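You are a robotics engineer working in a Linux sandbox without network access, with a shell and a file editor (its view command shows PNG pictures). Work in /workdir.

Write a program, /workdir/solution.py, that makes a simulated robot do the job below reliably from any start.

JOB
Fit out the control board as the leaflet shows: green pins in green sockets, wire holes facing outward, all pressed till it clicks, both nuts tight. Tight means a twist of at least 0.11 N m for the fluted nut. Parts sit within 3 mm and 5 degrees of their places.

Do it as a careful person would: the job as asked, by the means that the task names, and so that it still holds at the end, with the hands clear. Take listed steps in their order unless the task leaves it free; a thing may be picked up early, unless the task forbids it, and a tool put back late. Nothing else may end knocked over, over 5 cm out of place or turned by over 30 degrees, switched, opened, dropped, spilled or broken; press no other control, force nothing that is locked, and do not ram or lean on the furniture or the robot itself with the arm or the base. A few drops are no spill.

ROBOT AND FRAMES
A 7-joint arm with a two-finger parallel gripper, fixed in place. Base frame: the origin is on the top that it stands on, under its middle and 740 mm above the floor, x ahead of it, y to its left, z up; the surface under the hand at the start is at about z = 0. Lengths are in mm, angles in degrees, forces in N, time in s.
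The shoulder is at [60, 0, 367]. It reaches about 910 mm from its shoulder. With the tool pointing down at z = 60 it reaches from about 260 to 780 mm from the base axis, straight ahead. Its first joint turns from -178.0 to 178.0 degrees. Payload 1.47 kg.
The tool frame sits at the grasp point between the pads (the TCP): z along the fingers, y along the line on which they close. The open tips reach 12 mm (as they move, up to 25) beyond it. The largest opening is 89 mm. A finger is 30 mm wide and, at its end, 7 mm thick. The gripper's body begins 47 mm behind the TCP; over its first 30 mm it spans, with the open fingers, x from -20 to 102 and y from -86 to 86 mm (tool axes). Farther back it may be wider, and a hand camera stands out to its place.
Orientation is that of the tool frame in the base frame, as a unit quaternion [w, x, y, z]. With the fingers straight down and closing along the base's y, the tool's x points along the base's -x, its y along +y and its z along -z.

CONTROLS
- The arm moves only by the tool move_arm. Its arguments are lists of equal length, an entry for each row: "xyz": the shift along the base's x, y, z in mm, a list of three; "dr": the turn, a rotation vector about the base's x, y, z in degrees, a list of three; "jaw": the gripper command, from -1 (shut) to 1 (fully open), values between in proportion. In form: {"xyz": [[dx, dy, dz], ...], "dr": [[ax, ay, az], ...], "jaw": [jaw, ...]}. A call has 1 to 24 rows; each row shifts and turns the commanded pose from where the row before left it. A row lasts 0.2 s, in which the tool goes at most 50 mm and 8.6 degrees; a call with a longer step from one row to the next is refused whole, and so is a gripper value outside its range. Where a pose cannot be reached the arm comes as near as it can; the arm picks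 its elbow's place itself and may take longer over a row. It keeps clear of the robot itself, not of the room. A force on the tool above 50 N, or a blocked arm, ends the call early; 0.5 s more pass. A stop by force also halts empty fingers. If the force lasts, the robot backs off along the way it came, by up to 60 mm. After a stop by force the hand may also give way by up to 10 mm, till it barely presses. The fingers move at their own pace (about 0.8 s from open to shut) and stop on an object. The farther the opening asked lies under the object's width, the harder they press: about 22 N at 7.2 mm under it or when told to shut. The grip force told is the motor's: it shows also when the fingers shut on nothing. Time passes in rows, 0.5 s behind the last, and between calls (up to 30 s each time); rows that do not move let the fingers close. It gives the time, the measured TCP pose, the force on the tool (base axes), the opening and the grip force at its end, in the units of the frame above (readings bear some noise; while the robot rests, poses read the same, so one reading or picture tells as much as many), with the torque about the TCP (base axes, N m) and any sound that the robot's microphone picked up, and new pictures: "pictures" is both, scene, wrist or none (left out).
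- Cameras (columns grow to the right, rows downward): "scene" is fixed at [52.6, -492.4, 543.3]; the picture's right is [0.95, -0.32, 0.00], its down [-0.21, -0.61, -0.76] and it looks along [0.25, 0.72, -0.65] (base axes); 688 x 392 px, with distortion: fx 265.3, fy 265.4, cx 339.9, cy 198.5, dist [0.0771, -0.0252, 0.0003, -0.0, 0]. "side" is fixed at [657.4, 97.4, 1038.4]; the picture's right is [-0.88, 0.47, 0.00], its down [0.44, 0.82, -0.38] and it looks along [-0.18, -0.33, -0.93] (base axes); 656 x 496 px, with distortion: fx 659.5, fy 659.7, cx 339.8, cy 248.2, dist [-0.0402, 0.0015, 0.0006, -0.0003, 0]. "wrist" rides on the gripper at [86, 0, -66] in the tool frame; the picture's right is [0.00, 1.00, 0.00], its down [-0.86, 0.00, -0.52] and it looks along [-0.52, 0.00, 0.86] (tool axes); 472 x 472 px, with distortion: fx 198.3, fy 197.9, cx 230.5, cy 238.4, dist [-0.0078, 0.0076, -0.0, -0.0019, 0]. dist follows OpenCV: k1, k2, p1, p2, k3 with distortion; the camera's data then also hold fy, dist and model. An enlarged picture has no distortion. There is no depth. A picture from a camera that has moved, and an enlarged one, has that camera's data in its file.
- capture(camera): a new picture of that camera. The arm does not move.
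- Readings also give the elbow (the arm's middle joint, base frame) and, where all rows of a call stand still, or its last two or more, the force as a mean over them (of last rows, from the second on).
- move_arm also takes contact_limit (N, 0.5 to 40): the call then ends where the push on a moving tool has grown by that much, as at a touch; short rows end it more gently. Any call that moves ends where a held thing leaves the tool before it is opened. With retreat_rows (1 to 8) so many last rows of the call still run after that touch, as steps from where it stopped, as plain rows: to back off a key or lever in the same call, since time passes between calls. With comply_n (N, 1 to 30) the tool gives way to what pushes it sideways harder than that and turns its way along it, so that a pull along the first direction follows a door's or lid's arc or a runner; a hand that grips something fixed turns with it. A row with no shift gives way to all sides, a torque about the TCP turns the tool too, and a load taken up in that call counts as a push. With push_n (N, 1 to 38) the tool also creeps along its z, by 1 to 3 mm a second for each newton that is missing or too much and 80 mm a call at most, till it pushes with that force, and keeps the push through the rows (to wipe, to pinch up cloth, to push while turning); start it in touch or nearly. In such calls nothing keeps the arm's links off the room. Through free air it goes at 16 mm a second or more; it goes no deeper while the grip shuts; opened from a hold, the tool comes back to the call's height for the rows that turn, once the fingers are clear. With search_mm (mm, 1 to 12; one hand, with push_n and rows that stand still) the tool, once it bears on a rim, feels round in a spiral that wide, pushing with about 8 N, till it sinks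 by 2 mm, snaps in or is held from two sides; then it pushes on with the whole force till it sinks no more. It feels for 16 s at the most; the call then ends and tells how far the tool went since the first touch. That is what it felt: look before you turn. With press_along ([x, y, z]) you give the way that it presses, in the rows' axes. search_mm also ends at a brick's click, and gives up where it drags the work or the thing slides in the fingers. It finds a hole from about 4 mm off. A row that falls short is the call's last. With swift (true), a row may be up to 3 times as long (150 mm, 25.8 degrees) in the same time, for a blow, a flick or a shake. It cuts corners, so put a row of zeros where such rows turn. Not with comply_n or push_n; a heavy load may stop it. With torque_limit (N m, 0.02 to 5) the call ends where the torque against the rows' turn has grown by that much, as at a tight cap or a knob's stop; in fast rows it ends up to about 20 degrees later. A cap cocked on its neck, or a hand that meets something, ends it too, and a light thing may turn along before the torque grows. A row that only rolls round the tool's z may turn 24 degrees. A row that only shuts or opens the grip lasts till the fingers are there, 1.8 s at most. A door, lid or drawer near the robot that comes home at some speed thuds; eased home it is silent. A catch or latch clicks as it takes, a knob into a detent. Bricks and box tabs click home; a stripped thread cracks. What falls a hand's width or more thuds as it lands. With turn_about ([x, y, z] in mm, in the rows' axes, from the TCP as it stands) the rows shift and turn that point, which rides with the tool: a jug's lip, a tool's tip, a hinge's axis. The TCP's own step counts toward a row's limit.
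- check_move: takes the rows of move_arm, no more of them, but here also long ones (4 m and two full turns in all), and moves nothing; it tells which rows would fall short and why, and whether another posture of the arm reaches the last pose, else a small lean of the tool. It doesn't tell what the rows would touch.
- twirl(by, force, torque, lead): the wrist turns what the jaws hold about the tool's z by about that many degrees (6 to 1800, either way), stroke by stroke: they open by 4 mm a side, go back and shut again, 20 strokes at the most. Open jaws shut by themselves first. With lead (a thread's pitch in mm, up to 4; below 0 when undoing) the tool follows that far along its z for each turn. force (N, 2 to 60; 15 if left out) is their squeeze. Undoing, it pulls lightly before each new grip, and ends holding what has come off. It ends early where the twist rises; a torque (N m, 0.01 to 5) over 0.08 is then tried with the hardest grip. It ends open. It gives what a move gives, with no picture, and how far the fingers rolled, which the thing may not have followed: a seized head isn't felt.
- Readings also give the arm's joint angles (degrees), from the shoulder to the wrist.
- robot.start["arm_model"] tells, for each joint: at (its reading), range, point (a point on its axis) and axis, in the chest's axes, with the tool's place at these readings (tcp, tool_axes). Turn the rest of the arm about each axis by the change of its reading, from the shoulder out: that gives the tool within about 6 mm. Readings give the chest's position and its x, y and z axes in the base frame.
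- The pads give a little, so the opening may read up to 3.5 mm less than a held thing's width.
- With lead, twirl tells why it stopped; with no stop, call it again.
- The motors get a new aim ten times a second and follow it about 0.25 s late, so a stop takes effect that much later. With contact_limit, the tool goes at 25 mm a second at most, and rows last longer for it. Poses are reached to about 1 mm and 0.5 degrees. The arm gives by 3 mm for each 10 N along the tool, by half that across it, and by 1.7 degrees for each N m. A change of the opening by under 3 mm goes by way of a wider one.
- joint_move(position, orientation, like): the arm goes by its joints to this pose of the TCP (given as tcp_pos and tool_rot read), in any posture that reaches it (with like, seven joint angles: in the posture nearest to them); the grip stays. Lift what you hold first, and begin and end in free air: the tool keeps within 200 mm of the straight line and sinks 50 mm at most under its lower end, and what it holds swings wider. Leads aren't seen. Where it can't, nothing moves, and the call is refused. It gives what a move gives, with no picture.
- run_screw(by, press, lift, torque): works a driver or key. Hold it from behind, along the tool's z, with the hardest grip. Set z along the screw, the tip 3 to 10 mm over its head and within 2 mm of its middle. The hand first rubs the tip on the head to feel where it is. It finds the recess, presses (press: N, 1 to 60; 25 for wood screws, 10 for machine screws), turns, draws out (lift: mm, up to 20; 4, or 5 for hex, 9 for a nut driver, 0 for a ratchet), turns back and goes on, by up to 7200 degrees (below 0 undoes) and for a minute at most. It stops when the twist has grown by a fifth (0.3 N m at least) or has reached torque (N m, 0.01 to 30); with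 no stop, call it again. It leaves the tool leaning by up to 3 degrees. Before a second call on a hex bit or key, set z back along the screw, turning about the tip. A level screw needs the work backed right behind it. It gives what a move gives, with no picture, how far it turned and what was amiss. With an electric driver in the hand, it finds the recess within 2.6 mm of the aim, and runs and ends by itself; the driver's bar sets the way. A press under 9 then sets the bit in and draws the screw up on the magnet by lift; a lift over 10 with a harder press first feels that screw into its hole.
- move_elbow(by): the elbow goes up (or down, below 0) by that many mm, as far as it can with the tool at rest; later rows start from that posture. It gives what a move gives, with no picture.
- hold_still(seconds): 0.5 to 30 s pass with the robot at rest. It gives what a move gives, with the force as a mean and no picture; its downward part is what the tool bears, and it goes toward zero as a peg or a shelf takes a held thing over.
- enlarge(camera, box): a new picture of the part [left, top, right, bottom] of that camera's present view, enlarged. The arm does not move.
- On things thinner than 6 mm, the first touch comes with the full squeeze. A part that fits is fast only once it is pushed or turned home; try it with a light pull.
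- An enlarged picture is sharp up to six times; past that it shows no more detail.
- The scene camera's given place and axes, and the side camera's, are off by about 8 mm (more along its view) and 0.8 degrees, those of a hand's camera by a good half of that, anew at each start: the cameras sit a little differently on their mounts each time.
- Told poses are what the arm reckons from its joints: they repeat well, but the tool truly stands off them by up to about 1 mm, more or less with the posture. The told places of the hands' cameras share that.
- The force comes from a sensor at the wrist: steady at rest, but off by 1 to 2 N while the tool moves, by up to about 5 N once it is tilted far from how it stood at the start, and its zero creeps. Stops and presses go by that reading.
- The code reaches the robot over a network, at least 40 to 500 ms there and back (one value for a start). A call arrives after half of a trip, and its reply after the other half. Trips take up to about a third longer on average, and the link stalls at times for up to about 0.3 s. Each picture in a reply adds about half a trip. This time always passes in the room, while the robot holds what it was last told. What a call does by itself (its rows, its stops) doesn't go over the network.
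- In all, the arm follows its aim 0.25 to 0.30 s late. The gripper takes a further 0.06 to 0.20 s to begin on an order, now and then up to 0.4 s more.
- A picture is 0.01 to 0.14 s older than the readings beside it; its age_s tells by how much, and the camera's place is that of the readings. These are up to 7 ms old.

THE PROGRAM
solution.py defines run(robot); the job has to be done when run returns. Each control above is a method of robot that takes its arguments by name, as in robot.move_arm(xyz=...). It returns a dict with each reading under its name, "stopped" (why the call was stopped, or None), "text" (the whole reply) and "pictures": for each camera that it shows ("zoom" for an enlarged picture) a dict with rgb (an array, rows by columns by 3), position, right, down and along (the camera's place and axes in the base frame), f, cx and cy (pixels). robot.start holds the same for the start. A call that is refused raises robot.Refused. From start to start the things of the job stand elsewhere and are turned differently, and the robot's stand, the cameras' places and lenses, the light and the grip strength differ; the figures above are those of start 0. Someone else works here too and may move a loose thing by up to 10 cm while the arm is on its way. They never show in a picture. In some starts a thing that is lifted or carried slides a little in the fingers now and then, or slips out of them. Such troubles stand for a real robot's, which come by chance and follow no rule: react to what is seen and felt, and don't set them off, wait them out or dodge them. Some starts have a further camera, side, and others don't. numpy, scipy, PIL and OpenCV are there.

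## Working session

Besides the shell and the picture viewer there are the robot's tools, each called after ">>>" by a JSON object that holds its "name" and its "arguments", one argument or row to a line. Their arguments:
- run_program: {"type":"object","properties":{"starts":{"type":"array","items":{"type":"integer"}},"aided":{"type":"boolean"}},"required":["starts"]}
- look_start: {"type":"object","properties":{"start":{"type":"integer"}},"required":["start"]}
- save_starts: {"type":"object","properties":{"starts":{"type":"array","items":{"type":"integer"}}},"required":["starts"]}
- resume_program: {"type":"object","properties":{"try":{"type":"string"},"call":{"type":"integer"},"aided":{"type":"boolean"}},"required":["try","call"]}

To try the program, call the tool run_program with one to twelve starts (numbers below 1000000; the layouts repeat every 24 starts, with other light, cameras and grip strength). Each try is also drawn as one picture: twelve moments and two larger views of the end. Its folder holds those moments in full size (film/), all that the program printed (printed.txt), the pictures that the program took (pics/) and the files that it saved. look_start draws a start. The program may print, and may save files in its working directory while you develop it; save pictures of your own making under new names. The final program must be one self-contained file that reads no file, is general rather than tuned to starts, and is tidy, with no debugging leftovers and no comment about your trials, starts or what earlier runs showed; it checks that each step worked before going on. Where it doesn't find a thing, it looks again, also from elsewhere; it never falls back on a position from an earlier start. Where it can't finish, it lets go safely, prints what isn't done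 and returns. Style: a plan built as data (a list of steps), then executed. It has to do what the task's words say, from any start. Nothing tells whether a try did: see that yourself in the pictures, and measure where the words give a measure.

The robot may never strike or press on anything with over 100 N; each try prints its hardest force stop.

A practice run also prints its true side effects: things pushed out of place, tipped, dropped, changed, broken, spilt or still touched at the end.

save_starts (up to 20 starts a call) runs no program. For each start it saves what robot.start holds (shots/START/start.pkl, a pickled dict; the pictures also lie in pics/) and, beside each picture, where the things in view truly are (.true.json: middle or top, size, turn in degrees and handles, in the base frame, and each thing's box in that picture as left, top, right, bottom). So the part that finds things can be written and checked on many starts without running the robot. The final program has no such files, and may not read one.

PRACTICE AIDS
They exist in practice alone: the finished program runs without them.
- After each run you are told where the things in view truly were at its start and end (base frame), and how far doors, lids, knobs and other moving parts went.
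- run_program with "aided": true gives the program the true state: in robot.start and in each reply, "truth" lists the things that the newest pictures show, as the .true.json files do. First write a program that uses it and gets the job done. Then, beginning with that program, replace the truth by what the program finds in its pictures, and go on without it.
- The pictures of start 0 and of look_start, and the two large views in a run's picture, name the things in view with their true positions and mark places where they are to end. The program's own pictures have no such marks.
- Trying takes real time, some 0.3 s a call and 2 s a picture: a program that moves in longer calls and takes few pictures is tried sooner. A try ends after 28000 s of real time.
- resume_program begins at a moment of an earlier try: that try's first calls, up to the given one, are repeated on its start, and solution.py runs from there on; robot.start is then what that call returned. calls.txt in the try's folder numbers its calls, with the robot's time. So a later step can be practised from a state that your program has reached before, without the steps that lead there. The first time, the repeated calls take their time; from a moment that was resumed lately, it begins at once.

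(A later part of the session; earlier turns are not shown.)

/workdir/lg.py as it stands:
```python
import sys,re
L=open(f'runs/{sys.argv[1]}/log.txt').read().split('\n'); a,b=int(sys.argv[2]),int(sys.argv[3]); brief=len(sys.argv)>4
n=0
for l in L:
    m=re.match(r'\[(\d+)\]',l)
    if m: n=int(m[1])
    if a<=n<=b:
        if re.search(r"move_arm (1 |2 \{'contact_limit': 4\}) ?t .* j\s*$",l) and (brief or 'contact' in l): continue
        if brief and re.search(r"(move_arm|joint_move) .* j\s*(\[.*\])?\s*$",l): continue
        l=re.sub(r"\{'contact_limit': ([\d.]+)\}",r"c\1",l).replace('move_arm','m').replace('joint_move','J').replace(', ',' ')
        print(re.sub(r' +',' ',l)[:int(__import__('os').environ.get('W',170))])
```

>>> {"name": "run_program", "arguments": {
  "starts": [12,13,14,15,16,17]
}}

```text
start 12: the program ran to its end; ended at 1867 s after 942 calls; force stops 0; side effects: none; picture: runs/033_start12/film.png
truly, at the start (base frame, mm): control board middle [495.0, 62.0, 31.0], turned -133.0 degrees; tall spacer middle [580.0, 172.0, 16.0], turned -49.0 degrees; tall spacer middle [652.0, 113.0, 16.0], turned 20.0 degrees; fan bracket middle [420.0, -79.0, 7.0], turned -49.0 degrees; axis driver middle [572.0, -42.0, 11.0], turned 174.0 degrees; axis driver middle [441.0, 196.0, 11.0], turned -164.0 degrees; axis driver middle [645.0, 299.0, 11.0], turned -144.0 degrees; extruder driver middle [597.0, 215.0, 11.0], turned -125.0 degrees; extruder driver middle [475.0, 323.0, 11.0], turned 171.0 degrees; radio module middle [773.0, 286.0, 7.0], turned 157.0 degrees; terminal block middle [498.0, 235.0, 12.0], turned 108.0 degrees; terminal block middle [388.0, -149.0, 12.0], turned 163.0 degrees; terminal block middle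 [386.0, 266.0, 12.0], turned -5.0 degrees; flat fuse middle [366.0, 135.0, 3.0], turned 55.0 degrees; flat fuse middle [223.0, -136.0, 3.0], turned -151.0 degrees; fluted nut middle [329.0, -129.0, 6.0], turned -38.0 degrees
truly, at the end (base frame, mm): control board middle [493.0, 62.0, 31.0], turned -133.0 degrees; tall spacer middle [540.0, 128.0, 32.0], turned -23.0 degrees; tall spacer middle [432.0, 11.0, 32.0], turned -19.0 degrees; fan bracket middle [486.0, 69.0, 54.0], turned 47.0 degrees; axis driver middle [523.0, 109.0, 29.0], turned -132.0 degrees; axis driver middle [504.0, 89.0, 29.0], turned -133.0 degrees; axis driver middle [486.0, 69.0, 29.0], turned -132.0 degrees; extruder driver middle [449.0, 30.0, 29.0], turned -133.0 degrees; extruder driver middle [468.0, 49.0, 29.0], turned -133.0 degrees; radio module middle [401.0, 53.0, 26.0], turned -133.0 degrees; terminal block middle [499.0, 158.0, 28.0], turned -133.0 degrees; terminal block middle [478.0, 136.0, 28.0], turned -132.0 degrees; terminal block middle [458.0, 114.0, 28.0], turned -132.0 degrees; flat fuse middle [438.0, 92.0, 28.0], turned 47.0 degrees; flat fuse middle [421.0, 74.0, 28.0], turned 48.0 degrees; fluted nut middle [540.0, 128.0, 61.0], turned -49.0 degrees
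The board is fitted out.
real 1396 s

start 13: the program ran to its end; ended at 2159 s after 1129 calls; force stops 0; side effects: none; picture: runs/033_start13/film.png
truly, at the start (base frame, mm): control board middle [449.0, -310.0, 31.0], turned 175.0 degrees; tall spacer middle [701.0, -193.0, 16.0], turned 162.0 degrees; tall spacer middle [600.0, -368.0, 16.0], turned -7.0 degrees; fan bracket middle [295.0, -361.0, 7.0], turned -90.0 degrees; axis driver middle [611.0, -216.0, 11.0], turned -131.0 degrees; axis driver middle [737.0, -279.0, 11.0], turned 33.0 degrees; axis driver middle [399.0, -166.0, 11.0], turned 118.0 degrees; extruder driver middle [596.0, -79.0, 11.0], turned -124.0 degrees; extruder driver middle [636.0, -396.0, 11.0], turned -99.0 degrees; radio module middle [747.0, -376.0, 7.0], turned 39.0 degrees; terminal block middle [273.0, -163.0, 12.0], turned -38.0 degrees; terminal block middle [241.0, -357.0, 12.0], turned -72.0 degrees; terminal block middle [314.0, -79.0, 12.0], turned -136.0 degrees; flat fuse middle [150.0, -122.0, 3.0], turned -81.0 degrees; flat fuse middle [367.0, -121.0, 3.0], turned -161.0 degrees; fluted nut middle [214.0, -311.0, 6.0], turned 0.0 degrees
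truly, at the end (base frame, mm): control board middle [448.0, -310.0, 31.0], turned 175.0 degrees; tall spacer middle [369.0, -293.0, 32.0], turned 163.0 degrees; tall spacer middle [529.0, -307.0, 32.0], turned 24.0 degrees; fan bracket middle [449.0, -300.0, 54.0], turned -5.0 degrees; axis driver middle [503.0, -305.0, 29.0], turned 175.0 degrees; axis driver middle [449.0, -300.0, 29.0], turned 175.0 degrees; axis driver middle [476.0, -302.0, 29.0], turned 175.0 degrees; extruder driver middle [422.0, -298.0, 29.0], turned 176.0 degrees; extruder driver middle [395.0, -296.0, 29.0], turned 175.0 degrees; radio module middle [384.0, -244.0, 25.0], turned 175.0 degrees; terminal block middle [497.0, -253.0, 28.0], turned 175.0 degrees; terminal block middle [527.0, -255.0, 28.0], turned 175.0 degrees; terminal block middle [467.0, -250.0, 28.0], turned 175.0 degrees; flat fuse middle [438.0, -248.0, 28.0], turned 176.0 degrees; flat fuse middle [414.0, -246.0, 28.0], turned -5.0 degrees; fluted nut middle [369.0, -293.0, 61.0], turned -15.0 degrees
fuse in 15A: the fuse found no way in
first nut: the arm did not get there: the held thing left the tool; the commanded pose is now the measured one
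fan: the arm did not get there: the held thing left the tool; the commanded pose is now the measured one
The board is fitted out.
real 1618 s

start 14: the program ran to its end; ended at 1523 s after 944 calls; force stops 0; side effects: none; picture: runs/033_start14/film.png
truly, at the start (base frame, mm): control board middle [454.0, -288.0, 31.0], turned -173.0 degrees; tall spacer middle [528.0, -142.0, 16.0], turned -34.0 degrees; tall spacer middle [636.0, -144.0, 16.0], turned 64.0 degrees; fan bracket middle [297.0, -306.0, 7.0], turned -89.0 degrees; axis driver middle [741.0, -390.0, 11.0], turned -59.0 degrees; axis driver middle [730.0, -192.0, 11.0], turned 49.0 degrees; axis driver middle [739.0, -109.0, 11.0], turned 155.0 degrees; extruder driver middle [637.0, -270.0, 11.0], turned 135.0 degrees; extruder driver middle [670.0, -201.0, 11.0], turned 19.0 degrees; radio module middle [632.0, -315.0, 7.0], turned 39.0 degrees; terminal block middle [214.0, -252.0, 12.0], turned -102.0 degrees; terminal block middle [441.0, -120.0, 12.0], turned 131.0 degrees; terminal block middle [375.0, -136.0, 12.0], turned -133.0 degrees; flat fuse middle [215.0, -75.0, 3.0], turned -16.0 degrees; flat fuse middle [361.0, -62.0, 3.0], turned 132.0 degrees; fluted nut middle [443.0, 16.0, 6.0], turned -151.0 degrees
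truly, at the end (base frame, mm): control board middle [453.0, -288.0, 31.0], turned -173.0 degrees; tall spacer middle [532.0, -268.0, 32.0], turned -25.0 degrees; tall spacer middle [373.0, -288.0, 32.0], turned -11.0 degrees; fan bracket middle [452.0, -278.0, 54.0], turned 7.0 degrees; axis driver middle [452.0, -278.0, 29.0], turned -174.0 degrees; axis driver middle [479.0, -275.0, 29.0], turned -173.0 degrees; axis driver middle [506.0, -271.0, 29.0], turned -173.0 degrees; extruder driver middle [425.0, -281.0, 29.0], turned -173.0 degrees; extruder driver middle [398.0, -285.0, 29.0], turned -173.0 degrees; radio module middle [376.0, -236.0, 25.0], turned -173.0 degrees; terminal block middle [489.0, -222.0, 28.0], turned -173.0 degrees; terminal block middle [519.0, -218.0, 28.0], turned -173.0 degrees; terminal block middle [460.0, -226.0, 28.0], turned -173.0 degrees; flat fuse middle [430.0, -230.0, 28.0], turned 7.0 degrees; flat fuse middle [406.0, -233.0, 28.0], turned 7.0 degrees; fluted nut middle [531.0, -268.0, 61.0], turned 155.0 degrees
The board is fitted out.
real 1312 s

start 15: the program ran to its end; ended at 1659 s after 959 calls; force stops 0; side effects: none; picture: runs/033_start15/film.png
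truly, at the start (base frame, mm): control board middle [313.0, 400.0, 31.0], turned -90.0 degrees; tall spacer middle [438.0, 374.0, 16.0], turned -47.0 degrees; tall spacer middle [219.0, 639.0, 16.0], turned 0.0 degrees; fan bracket middle [365.0, 251.0, 7.0], turned -1.0 degrees; axis driver middle [352.0, 754.0, 11.0], turned -48.0 degrees; axis driver middle [430.0, 742.0, 11.0], turned 82.0 degrees; axis driver middle [270.0, 667.0, 11.0], turned -61.0 degrees; extruder driver middle [129.0, 374.0, 11.0], turned -43.0 degrees; extruder driver middle [446.0, 573.0, 11.0], turned 5.0 degrees; radio module middle [181.0, 503.0, 7.0], turned -62.0 degrees; terminal block middle [82.0, 375.0, 12.0], turned 152.0 degrees; terminal block middle [230.0, 607.0, 12.0], turned 119.0 degrees; terminal block middle [272.0, 198.0, 12.0], turned -107.0 degrees; flat fuse middle [154.0, 312.0, 3.0], turned 84.0 degrees; flat fuse middle [374.0, 121.0, 3.0], turned -80.0 degrees; fluted nut middle [308.0, 85.0, 6.0], turned -104.0 degrees
truly, at the end (base frame, mm): control board middle [313.0, 400.0, 31.0], turned -90.0 degrees; tall spacer middle [302.0, 480.0, 32.0], turned -73.0 degrees; tall spacer middle [302.0, 320.0, 32.0], turned 3.0 degrees; fan bracket middle [302.0, 400.0, 54.0], turned 90.0 degrees; axis driver middle [302.0, 427.0, 29.0], turned -90.0 degrees; axis driver middle [303.0, 400.0, 29.0], turned -90.0 degrees; axis driver middle [302.0, 454.0, 29.0], turned -90.0 degrees; extruder driver middle [303.0, 373.0, 29.0], turned -90.0 degrees; extruder driver middle [303.0, 346.0, 29.0], turned -90.0 degrees; radio module middle [252.0, 330.0, 25.0], turned -90.0 degrees; terminal block middle [251.0, 474.0, 28.0], turned -90.0 degrees; terminal block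 middle [251.0, 444.0, 28.0], turned -90.0 degrees; terminal block middle [252.0, 414.0, 28.0], turned -90.0 degrees; flat fuse middle [252.0, 384.0, 28.0], turned 90.0 degrees; flat fuse middle [252.0, 360.0, 28.0], turned 90.0 degrees; fluted nut middle [303.0, 320.0, 61.0], turned -82.0 degrees
The board is fitted out.
real 1350 s

start 16: the program ran to its end; ended at 1768 s after 1035 calls; force stops 0; side effects: none; picture: runs/033_start16/film.png
truly, at the start (base frame, mm): control board middle [410.0, -301.0, 31.0], turned 179.0 degrees; tall spacer middle [675.0, -356.0, 16.0], turned -24.0 degrees; tall spacer middle [567.0, -348.0, 16.0], turned 102.0 degrees; fan bracket middle [436.0, -66.0, 7.0], turned 165.0 degrees; axis driver middle [689.0, -428.0, 11.0], turned 78.0 degrees; axis driver middle [739.0, -180.0, 11.0], turned 132.0 degrees; axis driver middle [571.0, -275.0, 11.0], turned 21.0 degrees; extruder driver middle [575.0, -83.0, 11.0], turned -84.0 degrees; extruder driver middle [694.0, -293.0, 11.0], turned 56.0 degrees; radio module middle [531.0, -179.0, 7.0], turned -76.0 degrees; terminal block middle [242.0, -298.0, 12.0], turned 51.0 degrees; terminal block middle [116.0, -290.0, 12.0], turned -33.0 degrees; terminal block middle [274.0, -387.0, 12.0], turned -64.0 degrees; flat fuse middle [245.0, -145.0, 3.0], turned -25.0 degrees; flat fuse middle [144.0, -384.0, 3.0], turned 161.0 degrees; fluted nut middle [128.0, -154.0, 6.0], turned -111.0 degrees
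truly, at the end (base frame, mm): control board middle [409.0, -300.0, 31.0], turned 179.0 degrees; tall spacer middle [330.0, -289.0, 32.0], turned -82.0 degrees; tall spacer middle [489.0, -290.0, 32.0], turned 127.0 degrees; fan bracket middle [410.0, -290.0, 54.0], turned 179.0 degrees; axis driver middle [409.0, -290.0, 29.0], turned 180.0 degrees; axis driver middle [436.0, -290.0, 29.0], turned 180.0 degrees; axis driver middle [463.0, -290.0, 29.0], turned 179.0 degrees; extruder driver middle [382.0, -289.0, 29.0], turned 180.0 degrees; extruder driver middle [355.0, -289.0, 29.0], turned -180.0 degrees; radio module middle [340.0, -238.0, 25.0], turned 180.0 degrees; terminal block middle [484.0, -239.0, 28.0], turned 180.0 degrees; terminal block middle [454.0, -239.0, 28.0], turned 179.0 degrees; terminal block middle [424.0, -239.0, 28.0], turned 179.0 degrees; flat fuse middle [394.0, -239.0, 28.0], turned 0.0 degrees; flat fuse middle [370.0, -238.0, 28.0], turned 0.0 degrees; fluted nut middle [329.0, -289.0, 61.0], turned 68.0 degrees
driver in Z: the axis driver is not where it was expected
The board is fitted out.
real 1439 s

start 17: the program ran to its end; ended at 3060 s after 1417 calls; force stops 0; side effects: none; picture: runs/033_start17/film.png
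truly, at the start (base frame, mm): control board middle [447.0, -297.0, 31.0], turned -180.0 degrees; tall spacer middle [739.0, -188.0, 16.0], turned -47.0 degrees; tall spacer middle [525.0, -93.0, 16.0], turned 26.0 degrees; fan bracket middle [288.0, -278.0, 7.0], turned -94.0 degrees; axis driver middle [393.0, -109.0, 11.0], turned 165.0 degrees; axis driver middle [581.0, -27.0, 11.0], turned 78.0 degrees; axis driver middle [616.0, -236.0, 11.0], turned 142.0 degrees; extruder driver middle [573.0, -175.0, 11.0], turned 122.0 degrees; extruder driver middle [601.0, -118.0, 11.0], turned -133.0 degrees; radio module middle [708.0, -278.0, 7.0], turned 79.0 degrees; terminal block middle [427.0, -55.0, 12.0], turned -156.0 degrees; terminal block middle [156.0, -248.0, 12.0], turned -149.0 degrees; terminal block middle [271.0, -33.0, 12.0], turned 89.0 degrees; flat fuse middle [197.0, -252.0, 3.0], turned -108.0 degrees; flat fuse middle [123.0, -311.0, 3.0], turned -45.0 degrees; fluted nut middle [161.0, -40.0, 6.0], turned -87.0 degrees
truly, at the end (base frame, mm): control board middle [447.0, -297.0, 31.0], turned -180.0 degrees; tall spacer middle [367.0, -287.0, 32.0], turned -21.0 degrees; tall spacer middle [526.0, -286.0, 32.0], turned 29.0 degrees; fan bracket middle [447.0, -287.0, 54.0], turned 0.0 degrees; axis driver middle [447.0, -287.0, 29.0], turned -180.0 degrees; axis driver middle [501.0, -286.0, 29.0], turned -180.0 degrees; axis driver middle [474.0, -287.0, 29.0], turned 179.0 degrees; extruder driver middle [420.0, -287.0, 29.0], turned -180.0 degrees; extruder driver middle [393.0, -287.0, 29.0], turned -180.0 degrees; radio module middle [376.0, -236.0, 25.0], turned -180.0 degrees; terminal block middle [520.0, -235.0, 28.0],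 turned -180.0 degrees; terminal block middle [490.0, -236.0, 28.0], turned -180.0 degrees; terminal block middle [460.0, -236.0, 28.0], turned -180.0 degrees; flat fuse middle [430.0, -236.0, 28.0], turned 0.0 degrees; flat fuse middle [406.0, -236.0, 28.0], turned 0.0 degrees; fluted nut middle [161.0, -40.0, 6.0], turned -87.0 degrees
second nut: the fluted nut could not be gripped where it lay
second nut: the fluted nut could not be gripped where it lay
second nut: the fluted nut could not be gripped where it lay
second nut: the fluted nut could not be gripped where it lay
Stopped: DEV TIME CAP.
Not done: second nut, fan
real 3002 s
```

```bash
cd /workdir; grep -n "TROUBLE" runs/033_start17/log.txt | cut -c1-200 | head; W=200 python3 lg.py 033_start17 845 960 b | cut -c1-200 | head -90
```

```text
1012:[811] !! choose TROUBLE the fluted nut could not be gripped where it lay
1013:[811] !! attempt TROUBLE the fluted nut could not be gripped where it lay
1276:[1002] !! choose TROUBLE the fluted nut could not be gripped where it lay
1277:[1002] !! attempt TROUBLE the fluted nut could not be gripped where it lay
1545:[1201] !! choose TROUBLE the fluted nut could not be gripped where it lay
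1546:[1201] !! attempt TROUBLE the fluted nut could not be gripped where it lay
1809:[1395] !! choose TROUBLE the fluted nut could not be gripped where it lay
1810:[1395] !! attempt TROUBLE the fluted nut could not be gripped where it lay
[846] search NUT 3 at [ 262.96 -158.73 6.03] yaw -17 tilt 180 q 0.17 a 0.57 0.4s
[846] askew NUT at [ 263.54 -158.4 10.99] tilt 136 q 0.21 a 0.54 6.1s 
[846] -- examine False 12s
[850] search NUT 3 at [ 291.45 -158.4 6.02] yaw 3 tilt 180 q 0.11 a 0.55 0.4s
[850] -- examine False 4s
[854] search NUT 3 at [ 391.56 -254.73 6.02] yaw -171 tilt 180 q 0.00 a -1.00 0.3s
[854] askew NUT at [ 385.12 -246.51 38.79] tilt 105 q 0.00 a -0.02 10.5s 
[854] -- examine False 13s
[858] search NUT 3 at [ 404.96 -299.7 6.03] yaw -24 tilt 180 q 0.00 a -1.00 0.4s
[858] askew NUT at [ 412.01 -303.23 59.98] tilt 82 q 0.00 a 0.23 17.1s 
[858] -- examine False 22s
[862] search NUT 3 at [ 435.83 -321.12 6.03] yaw -67 tilt 180 q 0.14 a 0.83 0.5s
[862] askew NUT at [ 440.86 -319.73 41.03] tilt 131 q 0.22 a 0.65 9.7s 
[862] -- examine False 16s
[866] search NUT 3 at [ 469.2 -298.57 10.88] yaw 149 tilt 90 q 0.41 a 0.31 0.6s
[866] askew NUT at [ 475.19 -298.97 65.65] tilt 94 q 0.00 a -0.38 21.0s 
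[866] -- examine False 26s
[869] -- leads fluted nut [array([162. -38. 5.]) array([ 166. -155. 4.])] 0s
[870] J REFUSED it found no way there; nothing moved
[873] J REFUSED it found no way there; nothing moved
[874] J REFUSED it found no way there; nothing moved
[876] J REFUSED it found no way there; nothing moved
[880] search NUT 3 at [ 165.9 -157.87 6.03] yaw -35 tilt 180 q 0.06 a 0.58 0.4s
[880] -- examine False 6s
[883] -- leads fluted nut [array([164. -43. 5.]) array([ 168. -154. 5.]) array([ 225. -155. 5.]) array([ 1. -105. 4.]) array([ 379. -251. 22.]) array([ 397. -300. 23.]) array([ 461. -244. 25.]) array(
[883] -- examine False 0s
[887] search NUT 3 at [ 393.81 -314.11 6.02] yaw 22 tilt 180 q 0.09 a 0.84 0.6s
[887] askew NUT at [ 401.24 -312.44 25.6 ] tilt 139 q 0.15 a 0.75 9.4s 
[887] -- examine False 12s
[891] search NUT 3 at [ 467.1 -249.06 6.03] yaw -21 tilt 180 q 0.00 a -1.00 0.3s
[891] askew NUT at [ 467.09 -249.11 26.71] tilt 91 q 0.17 a 0.74 10.2s 
[891] -- examine False 14s
[895] search NUT 3 at [ 420.88 -315.4 6.03] yaw 119 tilt 180 q 0.12 a 0.84 0.5s
[895] askew NUT at [ 427.74 -320.53 45.29] tilt 137 q 0.21 a 0.79 12.0s 
[895] -- examine False 17s
[898] -- leads fluted nut [array([162. -42. 4.]) array([ 167. -154. 5.]) array([ 195. -155. 5.]) array([ 227. -154. 5.])] 1s
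[902] search NUT 3 at [ 183.86 -153.68 6.03] yaw -36 tilt 180 q 0.15 a 0.76 0.4s
[902] askew NUT at [ 194.21 -156.72 11.41] tilt 124 q 0.12 a 0.75 4.9s 
[902] -- examine False 7s
[905] -- leads fluted nut [array([ 432. -301. 22.]) array([ 484. -283. 22.]) array([ 511. -284. 22.])] 0s
[909] search NUT 3 at [ 487.45 -301.81 6.03] yaw -126 tilt 180 q 0.00 a -1.00 0.4s
[909] askew NUT at [ 493.06 -301.18 35.1 ] tilt 95 q 0.29 a 0.46 16.7s 
[909] -- examine False 19s
[913] search NUT 3 at [ 514.97 -287.41 10.88] yaw -162 tilt 90 q 0.00 a 0.53 0.5s
[913] askew NUT at [ 528.71 -294.09 77.13] tilt 78 q 0.00 a 0.17 23.7s 
[913] -- examine False 30s
[916] -- leads fluted nut [array([ 840. -317. 7.]) array([ 839. -394. 7.]) array([ 839. -428. 7.]) array([ 399. -300. 22.]) array([ 463. -244. 22.]) array([ 406. -313. 22.]) array([ 456. -285. 22.])] 
[916] -- examine False 0s
[916] -- examine False 0s
[916] -- examine False 0s
[920] search NUT 3 at [ 414.26 -314.69 6.02] yaw -111 tilt 180 q 0.14 a 0.87 0.5s
[920] askew NUT at [ 414.44 -321.5 43.57] tilt 152 q 0.20 a 0.79 8.6s 
[920] -- examine False 11s
[923] -- leads fluted nut [] 0s
[926] -- leads fluted nut [array([ 394. -300. 22.]) array([ 430. -309. 28.]) array([ 464. -313. 12.])] 1s
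[930] search NUT 3 at [ 415.27 -313.38 6.02] yaw -111 tilt 180 q 0.11 a 0.85 0.5s
[930] askew NUT at [ 434.73 -319.68 43.04] tilt 156 q 0.24 a 0.73 9.3s 
[930] -- examine False 12s
[934] search NUT 3 at [ 444.65 -315.77 6.02] yaw -53 tilt 180 q 0.12 a 0.83 0.4s
[934] askew NUT at [ 456.05 -320.25 45.35] tilt 165 q 0.20 a 0.71 6.3s 
[934] -- examine False 11s
[937] -- leads fluted nut [array([ 307. -422. 6.]) array([ -11. -490. 6.]) array([ -9. -507. 6.]) array([ -89. -571. 6.])] 0s
[941] search NUT 3 at [ 298.76 -423.67 10.89] yaw 179 tilt 90 q 0.46 a 0.23 0.4s
[941] askew NUT at [ 319.07 -427.37 7.65] tilt 160 q 0.25 a -0.04 4.9s 
[941] -- examine False 8s
[947] search NUT 3 at [ -9.5 -504.58 10.88] yaw -93 tilt 90 q 0.29 a -0.06 0.4s
[947] -- examine False 5s
[951] search NUT 3 at [ -12.58 -520.25 10.88] yaw -94 tilt 90 q 0.14 a 0.00 0.4s
[951] -- examine False 2s
[951] -- examine False 0s
[955] askew NUT at [ 387.29 -247.73 38.23] tilt 104 q 0.00 a 0.25 8.8s 
[955] -- likenesses fluted nut [] 11s
[959] askew NUT at [ 397.49 -309.59 24.95] tilt 152 q 0.14 a 0.73 7.7s 
[959] -- likenesses fluted nut [] 11s
```

View /workdir/runs/033_start17/film.png

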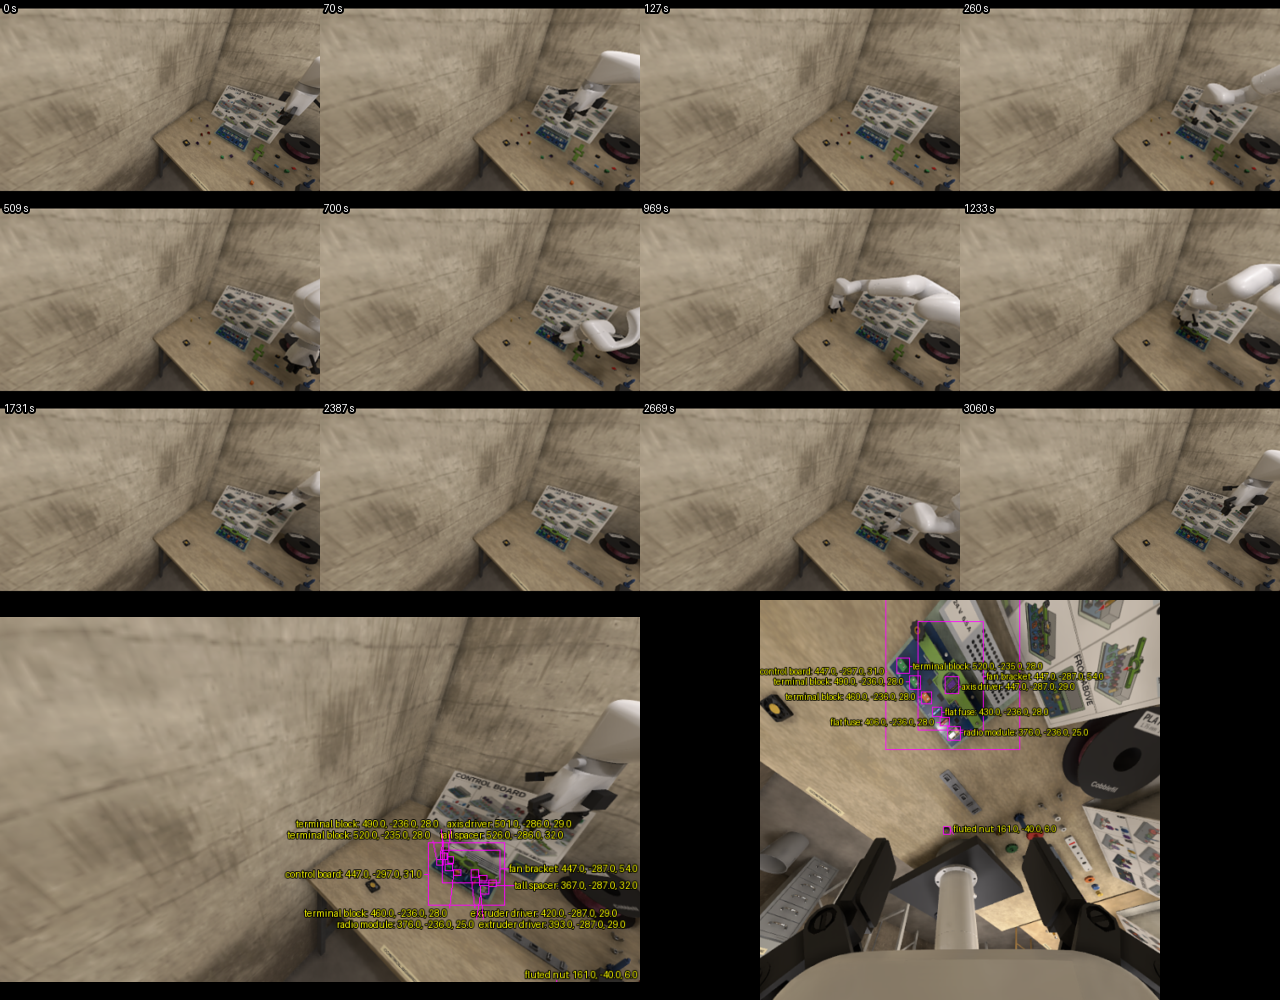

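```bash
cd /workdir && cat src/e_arm.py src/g_kinds.py
```

```text
# ---------------------------------------------------------------- the arm

def pose_of_reading(reading):
    w, x, y, z = reading["tool_rot"]
    pose = shift(*reading["tcp_pos"])
    pose[:3, :3] = Rotation.from_quat([x, y, z, w]).as_matrix()
    return pose


def pose_of_camera(picture):
    pose = shift(*picture["position"])
    pose[:3, :3] = Rotation.from_matrix(np.c_[picture["right"], picture["down"], picture["along"]]).as_matrix()
    return pose


def jaw_for(opening):
    return float(np.clip(2 * opening / FULL_OPENING - 1, -1, 1))


class Kinematics:
    """The arm's joints, after the model that the robot gives of itself."""

    def __init__(self, start):
        model, chest = start["arm_model"], np.array(start["chest position"])
        self.at, self.range = np.array(model["at"]), np.array(model["range"])
        self.points, self.axes = np.array(model["point"]) + chest, np.array(model["axis"])
        self.tool = shift(*(model["tcp"] + chest))
        self.tool[:3, :3] = Rotation.from_matrix(np.transpose(model["tool_axes"])).as_matrix()
        self.foot = self.points[0] * [1, 1, 0]

    def forward(self, joints):
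        """The tool's pose, and a point on each joint's axis and its direction."""
        turns = Rotation.from_rotvec(self.axes * (joints - self.at)[:, None], degrees=True).as_matrix()
        pose, points, axes = np.eye(4), [], []
        for rotation, point, axis in zip(turns, self.points, self.axes):
            points.append(apply(pose, point))
            axes.append(pose[:3, :3] @ axis)
            pose[:3, 3] += pose[:3, :3] @ (point - rotation @ point)
            pose[:3, :3] = pose[:3, :3] @ rotation
        return pose @ self.tool, np.array(points), np.array(axes)

    def refine(self, goal, joints, margin=6.0):
        """Joint angles near the given ones that put the tool at the goal, or None."""
        low, high = self.range[:, 0] + margin, self.range[:, 1] - margin
        low[3] = 14.0
        for _ in range(40):
            pose, points, axes = self.forward(joints)
            error = np.r_[goal[:3, 3] - pose[:3, 3], 4 * six_of(goal @ inv(pose))[3:]]
            if norm(error) < 0.3:
                return joints
            slope = np.r_[np.radians(np.cross(axes, pose[:3, 3] - points)).T, 4 * axes.T]
            for _ in range(2):
                change = slope.T @ np.linalg.solve(slope @ slope.T + 0.02 * np.eye(6), error)
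                slope = slope * ~((joints <= low) & (change < 0) | (joints >= high) & (change > 0))
            joints = np.clip(joints + change * min(1, 25 / max(np.abs(change).max(), 1e-9)), low, high)
        return None

    def solve(self, goal):
        """An elbow-up posture for the goal, or None."""
        wrist = apply(goal, [0, 0, -247]) - self.foot
        if norm(wrist - self.points[0] * UP) > 730:
            return None
        swing = heading(wrist)
        bend = np.interp(norm(wrist[:2]), [200, 500, 720], [160, 120, 50])
        for roll, pitch in ((0, 45), (0, -45), (80, 45), (-80, 45)):
            joints = np.array([swing, (150 - bend) * 0.6 + 10, 0, bend, roll, pitch, 0.0])
            local = inv(self.forward(joints)[0]) @ goal
            joints[6] = np.clip(heading(local[:2, 0] + [local[1, 1], -local[0, 1]]), -165, 165)
            joints = self.refine(goal, joints)
            if joints is not None and abs(joints[2]) < 70 and joints[5] > -35:
                return joints
        return None


class Trouble(Exception):
    """Something went wrong in a step; it may be tried again."""


class Defeat(Exception):
    """The work can't go on."""


class Arm:
    """The arm and its gripper, with their latest readings.

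    sounds: the snaps and pops heard of late, as parts click home and come loose. pops: where the fingers were at each pop.
    """

    def __init__(self, robot):
        self.robot, self.kinematics = robot, Kinematics(robot.start)
        self.jaw, self.sounds, self.pops = jaw_for(robot.start["gripper_width"]), [], []
        self.note(robot.start)

    @property
    def clicked(self):
        return self.sounds[-1:] == ["snap"]

    def note(self, reading):
        heard = re.findall("snap|pop", reading.get("heard", ""))
        self.sounds += heard
        if "pop" in heard:
            self.pops.append(apply(self.pose, fingers_body(self.opening).outline))
        self.reading, self.pose, self.opening = reading, pose_of_reading(reading), reading["gripper_width"]
        self.joints = np.array(reading["joint angles"])
        return reading

    def rows(self, shifts, turns, **options):
        return self.note(self.robot.move_arm(xyz=np.array(shifts, float).tolist(), dr=np.array(turns, float).tolist(),
                                             jaw=[self.jaw] * len(shifts), **options))

    def wait(self, count=1, **options):
        return self.rows(np.zeros((count, 3)), np.zeros((count, 3)), **options)

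    def grip(self, opening):
        self.jaw = jaw_for(opening)
        self.wait()

    def follow(self, poses, **options):
        """Goes through the poses, one in each row; tells why it was stopped, if it was."""
        steps = [np.r_[b[:3, 3] - a[:3, 3], six_of(b @ inv(a))[3:]] for a, b in zip([self.pose] + poses, poses)]
        for done in range(0, len(steps), 23):
            rows = np.array(steps[done:done + 23] + [np.zeros(6)])
            if self.rows(rows[:, :3], rows[:, 3:], **options)["stopped"]:
                return self.reading["stopped"]
        return None

    def move(self, goal, pace=30.0, **options):
        """Goes straight to the goal at so many mm a row; tells why it was stopped, if it was."""
        way, spin = goal[:3, 3] - self.pose[:3, 3], six_of(goal @ inv(self.pose))[3:]
        parts = np.linspace(0, 1, int(max(norm(way) / pace, norm(spin) / 6)) + 2)[1:]
        return self.follow([shift(*part * way) @ turned_about(self.pose[:3, 3], *part * spin) @ self.pose for part in parts], **options)

    def twirl(self, angle, torque, lead):
        """Turns what is between the fingers, and leaves them open; True if the twist rose to the torque."""
        stopped = self.note(self.robot.twirl(by=angle, force=15, torque=torque, lead=lead))["stopped"]
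        self.jaw = jaw_for(self.opening)
        if stopped and "torque asked for" not in stopped:
            raise Trouble(f"the turning was stopped: {stopped}")
        return bool(stopped)

    def swing(self, joints, goal, splits=2):
        """Goes by the joints, in shorter legs if need be, or else leads the tool along the way that it would take by them."""
        x, y, z, w = Rotation.from_matrix(goal[:3, :3]).as_quat()
        try:
            self.note(self.robot.joint_move(position=goal[:3, 3].tolist(), orientation=[w, x, y, z], like=joints.tolist()))
            stopped = self.reading["stopped"] or self.wait()["stopped"]
        except self.robot.Refused:
            if splits:
                midway = (self.joints + joints) / 2
                self.swing(midway, self.kinematics.forward(midway)[0], splits - 1)
                return self.swing(joints, goal, splits - 1)
            postures = np.linspace(self.joints, joints, int(np.abs(joints - self.joints).sum() / 6) + 3)[1:]
            stopped = self.follow([self.kinematics.forward(posture)[0] for posture in postures])
        if stopped or norm((goal - self.pose)[:3, 3]) > 10:
            raise Trouble(f"the arm did not get there: {stopped}")


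# ---------------------------------------------------------------- kinds of part, and how they can be held

FINGER_PLAY = 7.0
SIDE_STEPS = np.arange(-20.0, 21.0)

# Two opposite faces: the turn of their normal from the part's y, their distance and their extent,
# the slope of the normal, and the steps in which the hand's pitch about it is tried.
Pinch = namedtuple("Pinch", "angle width breadth bottom top slope stride", defaults=[0, 15])
# The deepest useful pose of the tool in the part's frame, the face's square millimetres in the tool's
# x and z, and the room that the part itself leaves the hand.
Grip = namedtuple("Grip", "tool width boxes face room")


def room_ahead(tool, boxes, points, floor, steps=SIDE_STEPS, behind=0.0):
    """How far the hand may go along its z (below 0: must draw back), for each step along its x.

    points: x, y, z and the margin to keep from each. behind: so much of the way there must be free too.
    """
    up = tool[2, :3]
    height = (np.where(up > 0, boxes[:, 0], boxes[:, 1]) @ up).min() + tool[2, 3] - floor
    room = (height + steps * up[0]) / max(-up[2], 0.05)
    local = np.c_[apply(inv(tool), points[:, :3]), points[:, 3]]
    x, y, z, margin = local[(np.abs(local[:, :3] - [25, 0, -160]) < [130, 115, 205]).all(1)].T
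    for low, high in boxes:
        near = (y + margin > low[1]) & (y - margin < high[1]) & (z + margin > low[2] - behind) & (z - margin < high[2])
        if near.any():
            inside = np.abs(x[near, None] - steps - (low[0] + high[0]) / 2) < (high[0] - low[0]) / 2 + margin[near, None]
            room = np.minimum(room, np.where(inside, (z - margin - high[2])[near, None], np.inf).min(0))
    return room


def with_margin(points, margin):
    return np.c_[points, np.full(len(points), margin)]


def grips_at(body, pinch):
    across, along = np.arange(0.5 - pinch.breadth / 2, pinch.breadth / 2), np.arange(pinch.top - 0.5, pinch.bottom, -1)
    frame = shift(z=along.mean()) @ turn(z=pinch.angle) @ turn(x=pinch.slope)
    face = apply(frame, [(x, 0, z) for x in across for z in along - along.mean()])
    boxes, grips = hand_boxes(pinch.width, pinch.width + FINGER_PLAY), []
    for pitch in range(-180, 180, pinch.stride):
        tool = frame @ turn(y=pitch) @ TOOL_DOWN
        depths = apply(inv(tool), face)[:, 2]
        tool = tool @ shift(z=min(depths.max() + 4, depths.min() + 18) - tip_reach(pinch.width))
        room = room_ahead(tool, boxes, with_margin(body.outline, 0.7), -1e6)
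        grips.append(Grip(tool, pinch.width, boxes, apply(inv(tool), face)[:, ::2], np.minimum(room, 0)))
    return grips


def resting_poses(body, symmetries):
    """The different ways in which a body can lie on the bench, the most upright first."""
    planes = np.unique(ConvexHull(body.points).equations.round(4) + 0.0, axis=0)
    normals, heights = planes[:, :3], -(planes[:, :3] @ body.weight + planes[:, 3])
    nudged = [normals @ turn(*nudge)[:3, :3] for nudge in np.r_[6 * np.eye(3), -6 * np.eye(3)]]
    steady = np.all([(tilted @ normals.T / heights).argmax(1) == np.arange(len(planes)) for tilted in nudged], axis=0)
    downs = []
    for down in sorted(normals[steady], key=lambda n: (n[2], -abs(n[0]))):
        if all(angle_between(down, alike[:3, :3] @ other) > 17 for other in downs for alike in symmetries):
            downs.append(down)
    poses = []
    for down in downs:
        pose = facing_down(down)
        poses.append(shift(*-apply(pose, body.weight)[:2], BENCH_TOP - apply(pose, body.points)[:, 2].min()) @ pose)
    return poses


def tipped_poses(body, rest):
    """Poses just above the bench from which a body, let go, rocks back into a resting pose."""
    points = apply(rest, body.points)
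    for way in ring(0, 1)[::6]:
        edge = (points[points[:, 2] < BENCH_TOP + 0.1] @ way).max()
        angle = 0.55 * heading([apply(rest, body.weight)[2], edge])
        pose = turned_about(edge * way, *angle * np.cross(UP, way)) @ rest
        yield shift(z=BENCH_TOP + 3 - apply(pose, body.points)[:, 2].min()) @ pose


class Kind:
    """A kind of part.

    folds: how often a turn repeats it. lean: how far the hand may lean when fitting it. firm: the mm² that
    the pads should hold then. perches: it is too flat to be taken firmly from the bench, and is first laid on a terminal block.
    """

    def __init__(self, name, body, colours, pinches, folds=1, lean=30, two_ended=False, firm=26, perches=False):
        self.name, self.body, self.colours, self.lean = name, body, [COLOUR_NAMES.index(c) for c in colours], lean
        self.firm, self.perches = firm, perches
        self.symmetries = [turn(z=360 * k / folds) for k in range(folds)]
        angles = sorted({(360 * k // folds + half) % 360 for k in range(folds) for half in (0, 180)})
        self.grips = [g for pinch in pinches for a in angles for g in grips_at(body, pinch._replace(angle=pinch.angle + a))]
        if two_ended:
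            self.symmetries += [alike @ turned_about(body.middle, y=180) for alike in self.symmetries]
        self.rests = resting_poses(body, self.symmetries)


DRIVER_PINCHES = [Pinch(0, 13.9, 9, 10.2, 22), Pinch(90, 8.9, 14, 10.2, 22), Pinch(0, 20.4, 16, 8.2, 10.2), Pinch(90, 16.7, 20, 8.2, 10.2)]
TERMINAL_PINCHES = [Pinch(0, 11.9, 14, 8.5, 22.5), Pinch(90, 15.4, 11, 8.5, 22.5)]
FUSE_PINCHES = [Pinch(0, 18.8, 5, 7, 19, stride=10), Pinch(0, 19, 5, 5, 14, slope=90)] + [Pinch(0, 25, 5, 6, 13, slope=a) for a in (-48, 48)]
AXIS_DRIVER = Kind("axis driver", driver_body("purple"), ["purple"], DRIVER_PINCHES)
EXTRUDER_DRIVER = Kind("extruder driver", driver_body("red"), ["red"], DRIVER_PINCHES)
GREEN_TERMINAL = Kind("green terminal block", terminal_body("green"), ["green"], TERMINAL_PINCHES)
ORANGE_TERMINAL = Kind("orange terminal block", terminal_body("orange"), ["orange"], TERMINAL_PINCHES)
BLUE_FUSE = Kind("blue fuse", fuse_body("blue"), ["blue"], FUSE_PINCHES, folds=2, firm=35, perches=True)
RED_FUSE = Kind("red fuse", fuse_body("red"), ["red"], FUSE_PINCHES, folds=2, firm=35, perches=True)
RADIO = Kind("radio module", radio_body(), ["white", "metal"], [Pinch(0, 24.9, 16, 8.2, 10.2), Pinch(90, 16.6, 20, 7.2, 10.2)])
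SPACER = Kind("spacer", spacer_body(), ["yellow"], [Pinch(0, 14, 5, 0, 31.6)], folds=12, two_ended=True)
BRACKET = Kind("fan bracket", bracket_body(), ["lime"], [Pinch(0, 45.8, 20, 0, 8)], folds=2, lean=15)
NUT = Kind("fluted nut", nut_body(), ["black"], [Pinch(0, 20.7, 6, 0, 11)], folds=10, lean=0)
FAN = Kind("fan", fan_body(), ["black", "yellow"], [Pinch(0, 40, 20, 0, 10)], folds=4, lean=15)
```

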